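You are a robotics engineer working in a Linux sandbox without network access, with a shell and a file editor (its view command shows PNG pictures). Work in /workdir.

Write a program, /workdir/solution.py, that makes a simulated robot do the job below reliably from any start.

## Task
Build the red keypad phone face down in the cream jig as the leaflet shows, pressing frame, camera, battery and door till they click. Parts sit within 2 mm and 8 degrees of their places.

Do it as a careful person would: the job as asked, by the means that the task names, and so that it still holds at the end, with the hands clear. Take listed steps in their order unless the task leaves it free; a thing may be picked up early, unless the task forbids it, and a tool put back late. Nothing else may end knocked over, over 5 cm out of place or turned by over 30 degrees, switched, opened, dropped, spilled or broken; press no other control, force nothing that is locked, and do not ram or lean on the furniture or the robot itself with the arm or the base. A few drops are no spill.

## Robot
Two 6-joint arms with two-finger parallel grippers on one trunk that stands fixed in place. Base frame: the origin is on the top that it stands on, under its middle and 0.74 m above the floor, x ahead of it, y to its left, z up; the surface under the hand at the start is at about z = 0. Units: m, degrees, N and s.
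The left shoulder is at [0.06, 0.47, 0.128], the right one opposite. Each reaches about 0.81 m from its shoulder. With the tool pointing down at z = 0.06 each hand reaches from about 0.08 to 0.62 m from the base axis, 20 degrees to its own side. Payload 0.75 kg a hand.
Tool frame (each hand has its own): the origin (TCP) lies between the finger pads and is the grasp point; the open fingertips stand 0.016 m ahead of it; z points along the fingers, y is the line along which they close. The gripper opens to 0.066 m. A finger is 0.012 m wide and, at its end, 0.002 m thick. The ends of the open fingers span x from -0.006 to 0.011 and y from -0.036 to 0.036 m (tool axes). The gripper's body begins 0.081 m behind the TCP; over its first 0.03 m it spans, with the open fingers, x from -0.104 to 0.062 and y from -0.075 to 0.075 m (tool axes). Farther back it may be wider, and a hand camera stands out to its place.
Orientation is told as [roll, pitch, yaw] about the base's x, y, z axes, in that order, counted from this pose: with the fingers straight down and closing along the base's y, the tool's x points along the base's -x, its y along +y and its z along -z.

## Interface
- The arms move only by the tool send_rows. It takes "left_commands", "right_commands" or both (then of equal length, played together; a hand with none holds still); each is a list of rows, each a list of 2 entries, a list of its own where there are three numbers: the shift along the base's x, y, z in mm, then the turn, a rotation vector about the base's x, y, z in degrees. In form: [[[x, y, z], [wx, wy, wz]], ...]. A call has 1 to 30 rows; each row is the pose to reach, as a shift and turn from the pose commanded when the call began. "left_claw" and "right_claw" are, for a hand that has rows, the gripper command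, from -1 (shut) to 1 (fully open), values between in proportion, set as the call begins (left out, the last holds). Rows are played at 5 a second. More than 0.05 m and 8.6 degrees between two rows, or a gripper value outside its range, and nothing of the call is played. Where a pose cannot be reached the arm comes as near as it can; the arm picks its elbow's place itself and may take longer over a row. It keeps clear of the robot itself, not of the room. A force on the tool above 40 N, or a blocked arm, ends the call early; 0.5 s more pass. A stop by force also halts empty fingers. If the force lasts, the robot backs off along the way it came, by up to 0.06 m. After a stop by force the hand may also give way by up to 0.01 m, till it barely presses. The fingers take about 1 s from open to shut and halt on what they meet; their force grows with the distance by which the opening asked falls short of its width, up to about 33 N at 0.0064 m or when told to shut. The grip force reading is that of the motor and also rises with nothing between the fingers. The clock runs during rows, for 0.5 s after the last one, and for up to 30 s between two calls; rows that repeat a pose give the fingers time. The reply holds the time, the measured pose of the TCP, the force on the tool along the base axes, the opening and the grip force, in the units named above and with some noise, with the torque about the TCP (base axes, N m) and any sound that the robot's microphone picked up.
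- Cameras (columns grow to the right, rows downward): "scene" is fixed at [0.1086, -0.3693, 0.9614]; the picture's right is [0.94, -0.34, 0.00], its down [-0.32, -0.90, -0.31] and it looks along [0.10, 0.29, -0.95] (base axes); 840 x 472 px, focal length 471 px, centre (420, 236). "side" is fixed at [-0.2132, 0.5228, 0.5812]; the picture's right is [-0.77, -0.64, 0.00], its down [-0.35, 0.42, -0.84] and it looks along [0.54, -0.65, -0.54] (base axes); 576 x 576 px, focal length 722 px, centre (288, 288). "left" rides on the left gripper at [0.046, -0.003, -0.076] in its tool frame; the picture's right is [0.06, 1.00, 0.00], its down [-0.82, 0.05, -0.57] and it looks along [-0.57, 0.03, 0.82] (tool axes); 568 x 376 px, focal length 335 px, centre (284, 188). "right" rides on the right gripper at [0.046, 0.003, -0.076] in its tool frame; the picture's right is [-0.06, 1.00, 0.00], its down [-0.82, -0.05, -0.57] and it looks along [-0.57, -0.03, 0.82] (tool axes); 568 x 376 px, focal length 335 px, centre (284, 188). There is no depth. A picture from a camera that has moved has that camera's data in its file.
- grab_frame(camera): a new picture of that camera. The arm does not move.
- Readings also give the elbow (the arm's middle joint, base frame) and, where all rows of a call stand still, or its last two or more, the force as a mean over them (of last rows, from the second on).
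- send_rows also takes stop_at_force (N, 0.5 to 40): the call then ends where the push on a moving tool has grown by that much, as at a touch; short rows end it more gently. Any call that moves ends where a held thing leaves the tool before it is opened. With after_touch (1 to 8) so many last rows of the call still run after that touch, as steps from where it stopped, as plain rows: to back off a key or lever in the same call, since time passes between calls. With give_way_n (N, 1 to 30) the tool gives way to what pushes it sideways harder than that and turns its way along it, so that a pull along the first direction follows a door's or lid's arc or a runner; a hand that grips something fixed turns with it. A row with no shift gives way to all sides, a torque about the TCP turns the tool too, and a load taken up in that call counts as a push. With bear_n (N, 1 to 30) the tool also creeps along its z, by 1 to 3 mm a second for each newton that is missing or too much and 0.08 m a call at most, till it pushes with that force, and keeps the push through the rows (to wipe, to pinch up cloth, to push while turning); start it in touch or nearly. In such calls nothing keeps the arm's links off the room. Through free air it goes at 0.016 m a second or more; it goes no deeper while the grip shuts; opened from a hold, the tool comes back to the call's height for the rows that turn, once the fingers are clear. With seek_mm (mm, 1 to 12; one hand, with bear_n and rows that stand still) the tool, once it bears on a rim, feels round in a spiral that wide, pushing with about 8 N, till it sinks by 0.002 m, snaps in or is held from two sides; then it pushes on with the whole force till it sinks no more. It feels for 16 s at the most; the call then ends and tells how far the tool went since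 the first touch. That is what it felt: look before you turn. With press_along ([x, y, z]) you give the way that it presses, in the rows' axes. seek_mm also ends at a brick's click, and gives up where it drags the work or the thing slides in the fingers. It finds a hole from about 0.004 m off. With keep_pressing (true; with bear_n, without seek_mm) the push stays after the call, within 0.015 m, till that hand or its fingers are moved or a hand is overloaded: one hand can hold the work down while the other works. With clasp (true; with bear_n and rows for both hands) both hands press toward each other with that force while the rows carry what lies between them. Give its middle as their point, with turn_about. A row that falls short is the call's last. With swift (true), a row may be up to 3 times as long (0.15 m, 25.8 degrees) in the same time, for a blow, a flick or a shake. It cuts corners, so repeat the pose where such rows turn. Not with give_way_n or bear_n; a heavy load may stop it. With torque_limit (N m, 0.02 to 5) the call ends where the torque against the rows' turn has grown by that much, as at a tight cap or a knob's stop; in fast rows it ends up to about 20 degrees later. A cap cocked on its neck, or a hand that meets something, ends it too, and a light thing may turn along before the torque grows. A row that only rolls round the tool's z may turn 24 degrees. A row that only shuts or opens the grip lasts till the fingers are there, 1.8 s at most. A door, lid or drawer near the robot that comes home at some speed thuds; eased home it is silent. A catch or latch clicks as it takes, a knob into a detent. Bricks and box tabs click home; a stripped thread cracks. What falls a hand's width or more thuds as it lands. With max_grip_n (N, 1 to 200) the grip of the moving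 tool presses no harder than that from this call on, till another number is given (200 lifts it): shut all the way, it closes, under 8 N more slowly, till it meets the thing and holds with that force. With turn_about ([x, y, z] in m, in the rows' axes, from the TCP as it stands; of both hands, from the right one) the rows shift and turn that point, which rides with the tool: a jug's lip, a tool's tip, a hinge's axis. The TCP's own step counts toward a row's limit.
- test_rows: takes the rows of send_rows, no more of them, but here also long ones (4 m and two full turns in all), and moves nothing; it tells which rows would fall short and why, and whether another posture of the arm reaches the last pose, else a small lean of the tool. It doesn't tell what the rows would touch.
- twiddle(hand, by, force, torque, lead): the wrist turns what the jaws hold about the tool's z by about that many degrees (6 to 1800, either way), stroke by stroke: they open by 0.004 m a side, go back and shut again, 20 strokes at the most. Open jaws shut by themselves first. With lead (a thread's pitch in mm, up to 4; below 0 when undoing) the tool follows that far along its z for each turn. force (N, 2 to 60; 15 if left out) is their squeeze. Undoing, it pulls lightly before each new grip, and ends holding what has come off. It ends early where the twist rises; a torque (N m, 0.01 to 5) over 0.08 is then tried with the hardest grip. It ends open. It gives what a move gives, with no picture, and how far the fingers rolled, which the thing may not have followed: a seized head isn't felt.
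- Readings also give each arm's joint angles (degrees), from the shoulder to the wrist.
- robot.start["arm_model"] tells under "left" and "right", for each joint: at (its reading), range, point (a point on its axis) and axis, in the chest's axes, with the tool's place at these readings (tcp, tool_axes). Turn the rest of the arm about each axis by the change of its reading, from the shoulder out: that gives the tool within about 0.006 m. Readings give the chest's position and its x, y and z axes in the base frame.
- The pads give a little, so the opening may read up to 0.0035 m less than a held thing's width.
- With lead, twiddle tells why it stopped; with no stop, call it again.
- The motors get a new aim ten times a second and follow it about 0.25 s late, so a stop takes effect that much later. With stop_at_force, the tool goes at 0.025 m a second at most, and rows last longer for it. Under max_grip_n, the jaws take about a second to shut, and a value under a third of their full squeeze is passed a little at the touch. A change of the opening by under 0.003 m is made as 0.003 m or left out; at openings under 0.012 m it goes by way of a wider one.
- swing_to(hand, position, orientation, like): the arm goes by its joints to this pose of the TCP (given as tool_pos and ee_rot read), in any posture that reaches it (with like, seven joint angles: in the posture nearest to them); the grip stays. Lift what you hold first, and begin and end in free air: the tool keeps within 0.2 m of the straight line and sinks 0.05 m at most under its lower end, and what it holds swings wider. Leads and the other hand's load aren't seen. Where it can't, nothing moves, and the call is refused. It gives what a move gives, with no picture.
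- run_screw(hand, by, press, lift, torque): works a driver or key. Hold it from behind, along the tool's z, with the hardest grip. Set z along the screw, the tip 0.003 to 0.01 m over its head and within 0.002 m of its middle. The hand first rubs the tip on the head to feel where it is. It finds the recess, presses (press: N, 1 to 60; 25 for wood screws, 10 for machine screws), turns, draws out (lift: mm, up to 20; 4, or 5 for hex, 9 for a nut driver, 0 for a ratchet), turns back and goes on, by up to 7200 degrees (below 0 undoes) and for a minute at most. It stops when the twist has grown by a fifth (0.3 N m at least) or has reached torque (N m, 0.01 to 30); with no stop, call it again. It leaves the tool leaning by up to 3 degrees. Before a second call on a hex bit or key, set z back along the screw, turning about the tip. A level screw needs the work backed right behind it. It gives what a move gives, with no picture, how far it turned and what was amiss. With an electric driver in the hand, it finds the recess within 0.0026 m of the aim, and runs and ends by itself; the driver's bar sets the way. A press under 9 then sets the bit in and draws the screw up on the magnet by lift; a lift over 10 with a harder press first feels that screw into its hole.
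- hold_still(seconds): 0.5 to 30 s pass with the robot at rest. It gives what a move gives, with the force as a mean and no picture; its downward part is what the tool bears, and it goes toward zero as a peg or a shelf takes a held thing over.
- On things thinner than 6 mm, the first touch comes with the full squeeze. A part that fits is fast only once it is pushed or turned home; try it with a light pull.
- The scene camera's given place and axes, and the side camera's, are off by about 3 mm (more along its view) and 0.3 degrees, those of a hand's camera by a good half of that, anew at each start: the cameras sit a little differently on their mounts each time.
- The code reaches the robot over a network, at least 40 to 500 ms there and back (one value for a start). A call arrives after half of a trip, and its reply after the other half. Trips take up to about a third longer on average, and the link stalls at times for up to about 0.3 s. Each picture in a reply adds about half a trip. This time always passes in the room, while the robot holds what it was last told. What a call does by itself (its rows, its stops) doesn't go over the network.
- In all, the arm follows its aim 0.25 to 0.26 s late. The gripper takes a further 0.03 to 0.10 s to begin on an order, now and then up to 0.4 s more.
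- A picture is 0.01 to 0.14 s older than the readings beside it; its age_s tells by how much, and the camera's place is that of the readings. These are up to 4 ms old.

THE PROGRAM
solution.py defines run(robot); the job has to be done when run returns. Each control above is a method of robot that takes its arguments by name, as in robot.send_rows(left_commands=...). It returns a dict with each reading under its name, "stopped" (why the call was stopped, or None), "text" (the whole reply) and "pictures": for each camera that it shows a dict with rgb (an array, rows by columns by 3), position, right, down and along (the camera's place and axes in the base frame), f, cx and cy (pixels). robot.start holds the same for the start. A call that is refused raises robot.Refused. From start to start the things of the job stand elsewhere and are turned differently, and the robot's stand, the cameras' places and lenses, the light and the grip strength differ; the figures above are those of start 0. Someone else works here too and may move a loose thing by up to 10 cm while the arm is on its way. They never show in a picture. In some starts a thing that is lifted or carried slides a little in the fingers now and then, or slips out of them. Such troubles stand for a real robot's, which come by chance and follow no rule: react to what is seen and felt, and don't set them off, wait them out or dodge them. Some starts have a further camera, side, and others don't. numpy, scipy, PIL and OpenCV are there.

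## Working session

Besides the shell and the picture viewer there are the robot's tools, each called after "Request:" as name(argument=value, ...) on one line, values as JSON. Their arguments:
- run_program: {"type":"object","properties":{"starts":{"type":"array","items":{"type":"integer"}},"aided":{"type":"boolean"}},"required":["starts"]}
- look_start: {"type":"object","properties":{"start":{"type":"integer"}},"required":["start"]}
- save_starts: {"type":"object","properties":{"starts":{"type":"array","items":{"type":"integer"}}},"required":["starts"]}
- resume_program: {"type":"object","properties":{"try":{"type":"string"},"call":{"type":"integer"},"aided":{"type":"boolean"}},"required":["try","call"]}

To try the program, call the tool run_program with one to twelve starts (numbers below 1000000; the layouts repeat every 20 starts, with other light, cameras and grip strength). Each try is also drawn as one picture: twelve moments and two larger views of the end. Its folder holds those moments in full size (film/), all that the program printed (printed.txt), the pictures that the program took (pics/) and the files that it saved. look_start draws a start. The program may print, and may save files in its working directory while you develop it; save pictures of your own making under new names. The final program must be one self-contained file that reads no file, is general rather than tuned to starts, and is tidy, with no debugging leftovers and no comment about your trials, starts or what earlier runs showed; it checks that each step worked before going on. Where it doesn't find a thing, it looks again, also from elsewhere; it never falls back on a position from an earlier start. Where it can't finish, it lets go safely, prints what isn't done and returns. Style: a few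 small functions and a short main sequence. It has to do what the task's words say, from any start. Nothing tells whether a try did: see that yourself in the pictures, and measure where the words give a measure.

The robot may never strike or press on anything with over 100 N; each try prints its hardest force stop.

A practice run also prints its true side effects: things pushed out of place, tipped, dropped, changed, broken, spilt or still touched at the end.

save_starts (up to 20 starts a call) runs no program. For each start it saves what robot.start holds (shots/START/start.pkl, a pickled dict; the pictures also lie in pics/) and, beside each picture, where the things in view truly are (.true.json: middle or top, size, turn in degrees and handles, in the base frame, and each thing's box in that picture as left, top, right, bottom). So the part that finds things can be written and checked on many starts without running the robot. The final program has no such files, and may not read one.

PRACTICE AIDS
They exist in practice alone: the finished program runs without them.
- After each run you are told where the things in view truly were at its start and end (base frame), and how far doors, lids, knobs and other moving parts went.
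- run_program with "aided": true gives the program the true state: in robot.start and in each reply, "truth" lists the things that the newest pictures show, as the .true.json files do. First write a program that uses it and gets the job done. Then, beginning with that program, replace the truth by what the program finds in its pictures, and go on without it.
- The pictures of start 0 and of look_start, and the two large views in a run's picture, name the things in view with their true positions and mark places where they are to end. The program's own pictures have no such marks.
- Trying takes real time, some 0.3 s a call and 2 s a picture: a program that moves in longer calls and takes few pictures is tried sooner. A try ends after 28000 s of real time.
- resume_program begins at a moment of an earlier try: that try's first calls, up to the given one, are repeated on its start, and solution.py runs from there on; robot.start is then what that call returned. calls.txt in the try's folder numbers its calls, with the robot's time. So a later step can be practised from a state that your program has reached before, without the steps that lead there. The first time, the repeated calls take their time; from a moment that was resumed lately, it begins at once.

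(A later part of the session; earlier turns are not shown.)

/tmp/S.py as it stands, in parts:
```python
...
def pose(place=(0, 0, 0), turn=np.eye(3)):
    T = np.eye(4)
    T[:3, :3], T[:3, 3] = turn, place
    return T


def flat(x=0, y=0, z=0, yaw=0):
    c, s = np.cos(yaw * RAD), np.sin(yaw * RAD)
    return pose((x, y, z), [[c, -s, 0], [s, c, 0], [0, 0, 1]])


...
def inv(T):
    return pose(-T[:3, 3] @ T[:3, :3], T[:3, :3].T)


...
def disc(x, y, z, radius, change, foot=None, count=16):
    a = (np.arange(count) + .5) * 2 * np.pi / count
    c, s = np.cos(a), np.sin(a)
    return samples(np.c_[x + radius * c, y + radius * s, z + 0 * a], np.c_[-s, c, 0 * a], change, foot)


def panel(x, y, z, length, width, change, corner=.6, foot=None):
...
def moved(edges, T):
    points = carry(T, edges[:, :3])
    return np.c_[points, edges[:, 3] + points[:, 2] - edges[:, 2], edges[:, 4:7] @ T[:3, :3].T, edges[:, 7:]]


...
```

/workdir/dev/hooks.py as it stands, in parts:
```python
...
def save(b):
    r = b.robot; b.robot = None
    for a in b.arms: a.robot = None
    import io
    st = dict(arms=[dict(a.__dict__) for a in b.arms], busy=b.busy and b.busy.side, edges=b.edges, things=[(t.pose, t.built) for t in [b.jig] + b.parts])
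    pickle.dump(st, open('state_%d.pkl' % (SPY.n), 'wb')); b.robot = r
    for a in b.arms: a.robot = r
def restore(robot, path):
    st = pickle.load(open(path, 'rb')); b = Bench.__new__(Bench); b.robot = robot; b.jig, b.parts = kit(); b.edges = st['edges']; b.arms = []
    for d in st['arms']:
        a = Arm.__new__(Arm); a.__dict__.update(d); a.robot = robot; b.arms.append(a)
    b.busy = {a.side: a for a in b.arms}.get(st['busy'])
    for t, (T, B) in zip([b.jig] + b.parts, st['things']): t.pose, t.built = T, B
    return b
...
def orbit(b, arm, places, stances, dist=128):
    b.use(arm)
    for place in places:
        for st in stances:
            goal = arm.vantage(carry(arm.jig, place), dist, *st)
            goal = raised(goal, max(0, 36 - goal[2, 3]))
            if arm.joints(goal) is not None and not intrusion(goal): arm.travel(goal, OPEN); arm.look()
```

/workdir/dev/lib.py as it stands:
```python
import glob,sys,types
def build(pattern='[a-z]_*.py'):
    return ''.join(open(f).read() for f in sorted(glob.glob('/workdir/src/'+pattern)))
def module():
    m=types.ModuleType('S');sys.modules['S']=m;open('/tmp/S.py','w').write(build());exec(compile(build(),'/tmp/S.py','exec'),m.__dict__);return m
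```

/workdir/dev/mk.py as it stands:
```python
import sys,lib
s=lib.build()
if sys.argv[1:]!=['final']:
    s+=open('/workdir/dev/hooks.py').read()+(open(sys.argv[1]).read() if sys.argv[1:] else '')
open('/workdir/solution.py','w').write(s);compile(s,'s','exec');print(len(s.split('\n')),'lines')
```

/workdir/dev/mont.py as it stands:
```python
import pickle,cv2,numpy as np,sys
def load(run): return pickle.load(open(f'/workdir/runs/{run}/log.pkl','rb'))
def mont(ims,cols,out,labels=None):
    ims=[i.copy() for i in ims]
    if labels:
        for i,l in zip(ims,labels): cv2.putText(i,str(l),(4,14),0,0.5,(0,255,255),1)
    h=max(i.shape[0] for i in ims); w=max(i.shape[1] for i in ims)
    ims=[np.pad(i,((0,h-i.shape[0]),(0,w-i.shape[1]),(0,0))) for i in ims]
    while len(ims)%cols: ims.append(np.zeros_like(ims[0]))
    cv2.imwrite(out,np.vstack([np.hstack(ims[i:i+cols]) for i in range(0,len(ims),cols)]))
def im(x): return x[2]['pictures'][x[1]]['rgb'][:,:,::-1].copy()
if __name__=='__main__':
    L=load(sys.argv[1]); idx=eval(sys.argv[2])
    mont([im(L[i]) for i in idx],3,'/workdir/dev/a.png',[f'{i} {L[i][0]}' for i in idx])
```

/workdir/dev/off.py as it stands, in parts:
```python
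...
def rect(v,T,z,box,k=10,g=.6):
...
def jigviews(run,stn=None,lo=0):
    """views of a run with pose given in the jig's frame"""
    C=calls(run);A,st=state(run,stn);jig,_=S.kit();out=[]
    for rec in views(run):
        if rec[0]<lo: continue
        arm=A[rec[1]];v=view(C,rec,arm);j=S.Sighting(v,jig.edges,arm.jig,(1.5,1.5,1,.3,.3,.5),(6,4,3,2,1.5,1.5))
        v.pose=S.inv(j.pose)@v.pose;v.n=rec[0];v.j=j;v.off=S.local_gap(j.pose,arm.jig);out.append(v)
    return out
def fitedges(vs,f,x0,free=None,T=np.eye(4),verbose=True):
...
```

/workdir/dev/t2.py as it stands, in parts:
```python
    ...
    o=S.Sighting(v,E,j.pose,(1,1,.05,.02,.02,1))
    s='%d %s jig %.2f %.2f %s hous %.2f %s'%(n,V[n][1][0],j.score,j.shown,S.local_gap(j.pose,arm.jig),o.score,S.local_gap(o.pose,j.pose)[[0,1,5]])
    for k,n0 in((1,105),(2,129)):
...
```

View /workdir/dev/a.png

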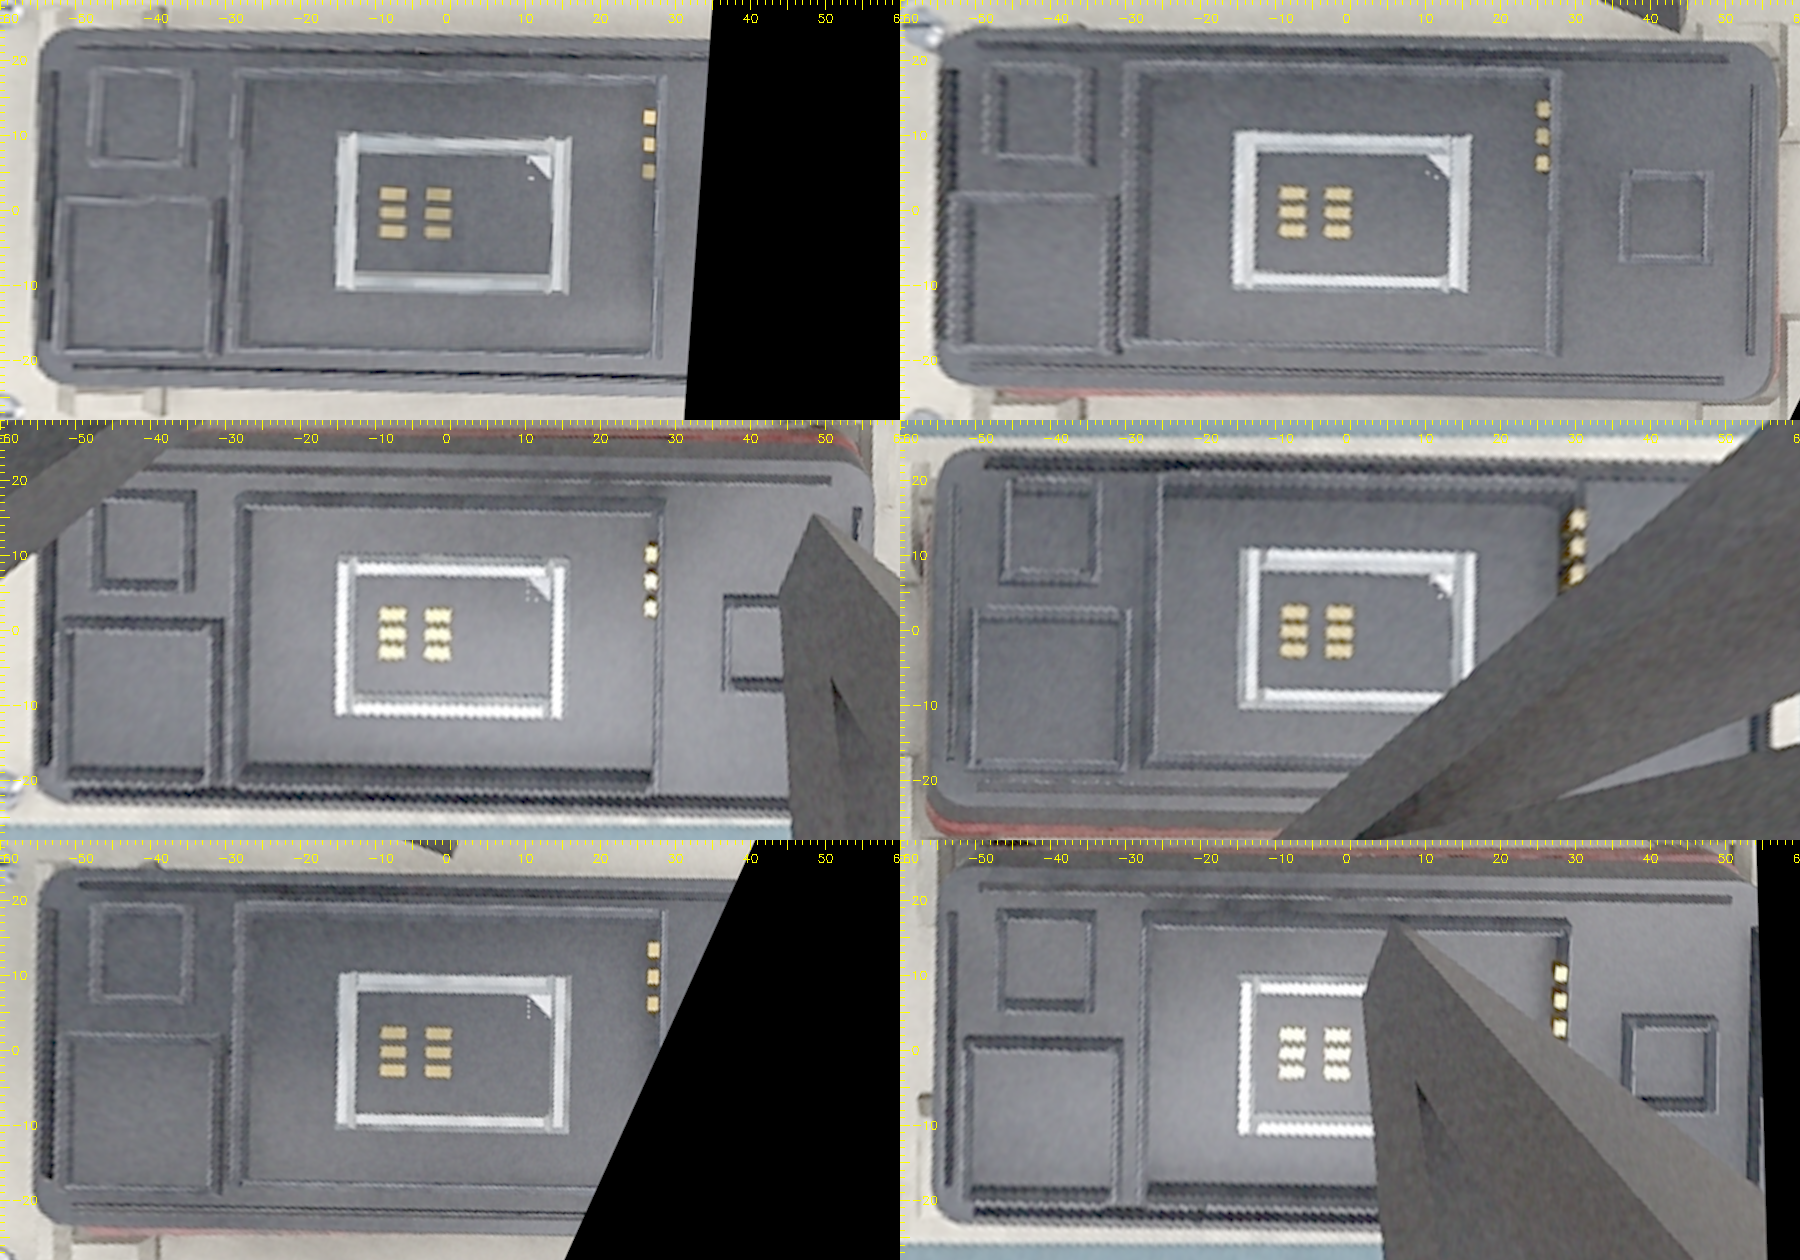

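```bash
cd /workdir/dev; python - <<'E'
from off import *
vs=jigviews('024_start0');g=(-1,-.8,-.2)
def fr(x,y,yaw): return S.moved(np.vstack([S.panel(0,0,11.3,29.7,19.7,S.DARKER,2),S.panel(0,0,10,111.8,47.7,S.LIGHTER,5.5,0.5)]),S.flat(x,y,0,yaw))
x=fitedges(vs,fr,(0.3,-.4,0));T=S.flat(x[0],x[1],0,x[2])
fitedges(vs,lambda x,y,z,p:np.vstack([S.disc(x,y+p*j,z,1,g,count=4) for j in(-1,0,1)]),(26.6,9.5,13.2,3.6),T=T)
fitedges(vs,lambda x,y,z:np.vstack([S.panel(3*i+x,y+2.53*j,z,3.3,1.5,g,.3) for i in(-1,1) for j in(-1,0,1)]),(-5,0,10.2),T=T)
V={v.n:v for v in vs}
def R(n,box): 
    a=rect(V[n],T,10,box,14,1);a=np.clip((a.astype(float)-20)*2.2,0,255).astype('u1');cv2.putText(a,str(np.round((S.inv(T)@V[n].pose)[:3,3])),(30,a.shape[0]-8),0,.5,(0,0,255),1);return a
mont([R(n,(-58,-24,-25,25)) for n in (35,39,37)]+[R(25,(22,58,-25,25))],4,'a.png')
E
```

```text
[ 0.39 -0.37 -1.03] in 0.82 med 0.15
[26.45  9.36 13.3   3.53] in 0.87 med 0.33
[-4.98 -0.03 10.16] in 1.00 med 0.12
```

View /workdir/dev/a.png

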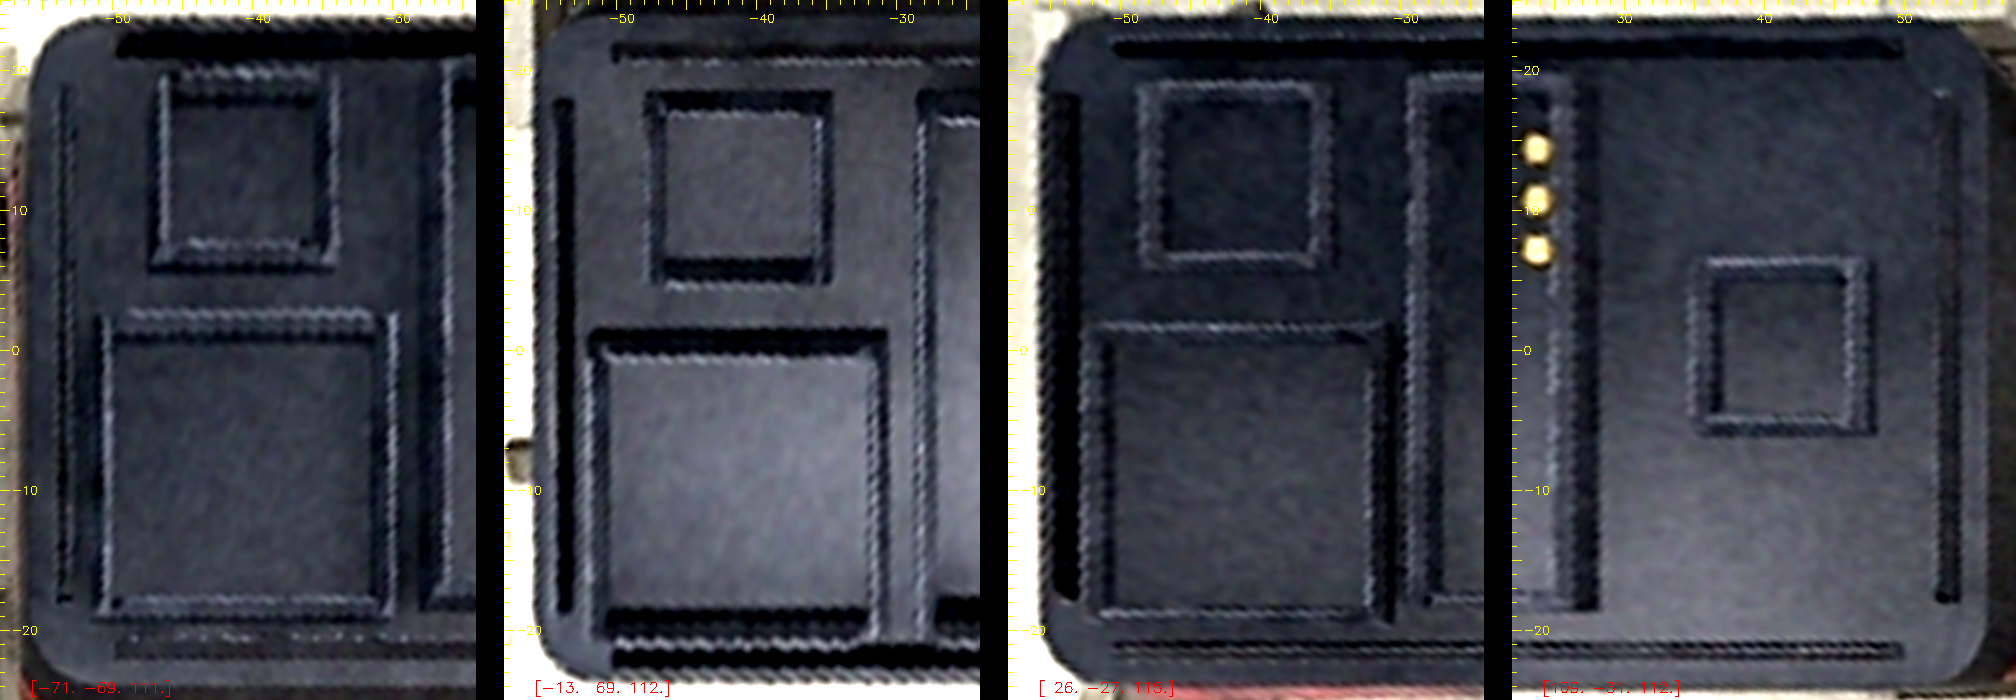

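```bash
cd /workdir; cat > dev/x3.py <<'E'
BASE = 73
def main(robot):
    b = restore(robot, '/workdir/runs/023_start0/state_73.pkl'); arm = b.arms[1]; save(b)
    orbit(b, arm, [(42, 0, 3), (0, 0, 3), (-42, 0, 3)], [(y - 20, 0) for y in (-150, -70, 20, 110, 175)])
E
cd dev; python mk.py x3.py
```

```text
892 lines
```

Request:
resume_program(try="023_start0", call=73)

```text
start 0: the program ran to its end; ended at 188 s after 28 calls; force stops 0; side effects: none; picture: runs/025_start0/film.png
truly, at the start (base frame, m): front housing middle [0.211, 0.177, 0.02], turned -85.0 degrees; rubber keymat middle [0.286, 0.221, 0.018], turned -85.0 degrees; display module middle [0.292, 0.145, 0.018], turned -85.0 degrees; earpiece middle [0.202, -0.135, 0.018], turned -71.0 degrees; microphone middle [0.218, -0.182, 0.018], turned -71.0 degrees; keypad circuit board middle [0.368, 0.191, 0.017], turned -85.0 degrees; loudspeaker middle [0.272, -0.111, 0.018], turned -71.0 degrees; vibration motor middle [0.29, -0.163, 0.018], turned -71.0 degrees; sim card middle [0.306, -0.211, 0.016], turned -71.0 degrees; middle frame middle [0.235, -0.363, 0.005], turned 177.0 degrees; camera module middle [0.234, -0.23, 0.019], turned -71.0 degrees; keypad battery middle [0.362, -0.133, 0.019], turned -71.0 degrees; battery door middle [0.39, 0.03, 0.004], turned 2.0 degrees; housing parts rest middle [0.291, 0.184, 0.008], turned -85.0 degrees; small parts rest middle [0.296, -0.156, 0.008], turned -71.0 degrees; keypad phone leaflet middle [0.609, -0.037, 0.133], turned -88.0 degrees
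truly, at the end (base frame, m): front housing middle [0.26, 0.01, 0.016], turned -90.0 degrees; rubber keymat middle [0.286, 0.221, 0.018], turned -85.0 degrees; display module middle [0.292, 0.145, 0.018], turned -85.0 degrees; earpiece middle [0.202, -0.135, 0.018], turned -71.0 degrees; microphone middle [0.218, -0.182, 0.018], turned -71.0 degrees; keypad circuit board middle [0.368, 0.191, 0.017], turned -85.0 degrees; loudspeaker middle [0.272, -0.111, 0.018], turned -71.0 degrees; vibration motor middle [0.29, -0.163, 0.018], turned -71.0 degrees; sim card middle [0.306, -0.211, 0.016], turned -71.0 degrees; middle frame middle [0.235, -0.363, 0.005], turned 177.0 degrees; camera module middle [0.234, -0.23, 0.019], turned -71.0 degrees; keypad battery middle [0.362, -0.133, 0.019], turned -71.0 degrees; battery door middle [0.39, 0.03, 0.004], turned 2.0 degrees; housing parts rest middle [0.291, 0.184, 0.008], turned -85.0 degrees; charge indicator middle [0.235, 0.365, 0.014], turned -90.0 degrees; torch module middle [0.29, 0.365, 0.014], turned -90.0 degrees
calls 101 sim 188.0 real 50 cpu 1
```

```bash
cd /workdir/dev; python - <<'E'
from off import *
vs=jigviews('025_start0');three=(-1,0,1)
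for v in vs: print(v.n,v.pose[:3,3],'%.2f %.2f'%(v.j.score,v.j.shown),v.off)
keys=lambda x,y,z,l,w,px,py:np.vstack([S.panel(px*i+x,y+py*j,z,l,w,S.TO_RED,1.5) for i in range(5) for j in three])
x=fitedges(vs,lambda x,y,a,z,l,w,f:S.moved(S.panel(0,0,z,l,w,S.FROM_RED,5.5,f),S.flat(x,y,0,a)),(0,0,-.4,4,112,48,0))
T=S.flat(x[0],x[1],0,x[2])
fitedges(vs,keys,(-37.6,0,1.5,6.3,10,7.7,11.35),T=T)
fitedges(vs,lambda x,y,z,l,w:S.panel(x,y,z,l,w,S.TO_RED),(22,0,1.5,38,31),T=T)
V={v.n:v for v in vs}
def R(n,box): 
    a=rect(V[n],T,1.5,box,14,.9);a=np.clip((a.astype(float)-20)*1.7,0,255).astype('u1');cv2.putText(a,str(np.round((S.inv(T)@V[n].pose)[:3,3])),(30,a.shape[0]-8),0,.5,(255,0,0),1);return a
ns=[v.n for v in vs]
mont([R(n,(30,60,-27,27)) for n in ns[:4]]+[R(n,(-60,-30,-27,27)) for n in ns[-4:]],4,'a.png')
E
```

```text
4 [  7.46 -67.29 114.73] 0.97 0.55 [-0.11 -0.37  0.18 -0.07 -0.07 -0.02]
6 [108.25 -33.58 116.31] 0.95 0.99 [ 0.04 -0.3   0.01 -0.1   0.1  -0.01]
8 [ 76.74  67.66 115.19] 0.98 0.64 [ 0.15 -0.13  0.22  0.1   0.03 -0.05]
10 [ -2.82  59.64 115.37] 1.00 0.57 [-0.19 -0.02  0.1  -0.01 -0.02  0.01]
13 [-31.09 -67.35 115.29] 0.99 0.66 [-0.06 -0.08  0.18  0.   -0.11 -0.03]
15 [ 66.38 -31.87 115.77] 0.98 0.79 [ 0.1  -0.15 -0.04 -0.09 -0.01 -0.  ]
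17 [ 31.38  66.87 114.48] 0.99 0.65 [ 0.02  0.21  0.01 -0.09  0.01 -0.01]
19 [-46.9   58.62 113.89] 0.97 0.68 [-0.04  0.11  0.21 -0.04  0.01  0.02]
22 [-71.72 -68.56 113.6 ] 0.98 0.60 [-0.18  0.15  0.1  -0.02 -0.08  0.05]
24 [ 25.53 -29.4  114.74] 0.99 0.57 [ 0.1   0.31 -0.01  0.04 -0.04 -0.  ]
26 [-12.3   68.24 115.6 ] 0.98 0.56 [-0.01  0.44  0.26 -0.02  0.05  0.08]
28 [-89.5   56.78 116.29] 0.96 0.73 [-0.46  1.44  0.42  0.15 -0.06  0.35]
[  0.03  -0.01  -0.35   4.23 111.83  47.89   1.63] in 0.96 med 0.09
[-37.55   0.17   2.33   6.28   9.95   7.69  11.35] in 0.99 med 0.12
[21.9  -0.    2.26 37.9  30.9 ] in 1.00 med 0.09
```

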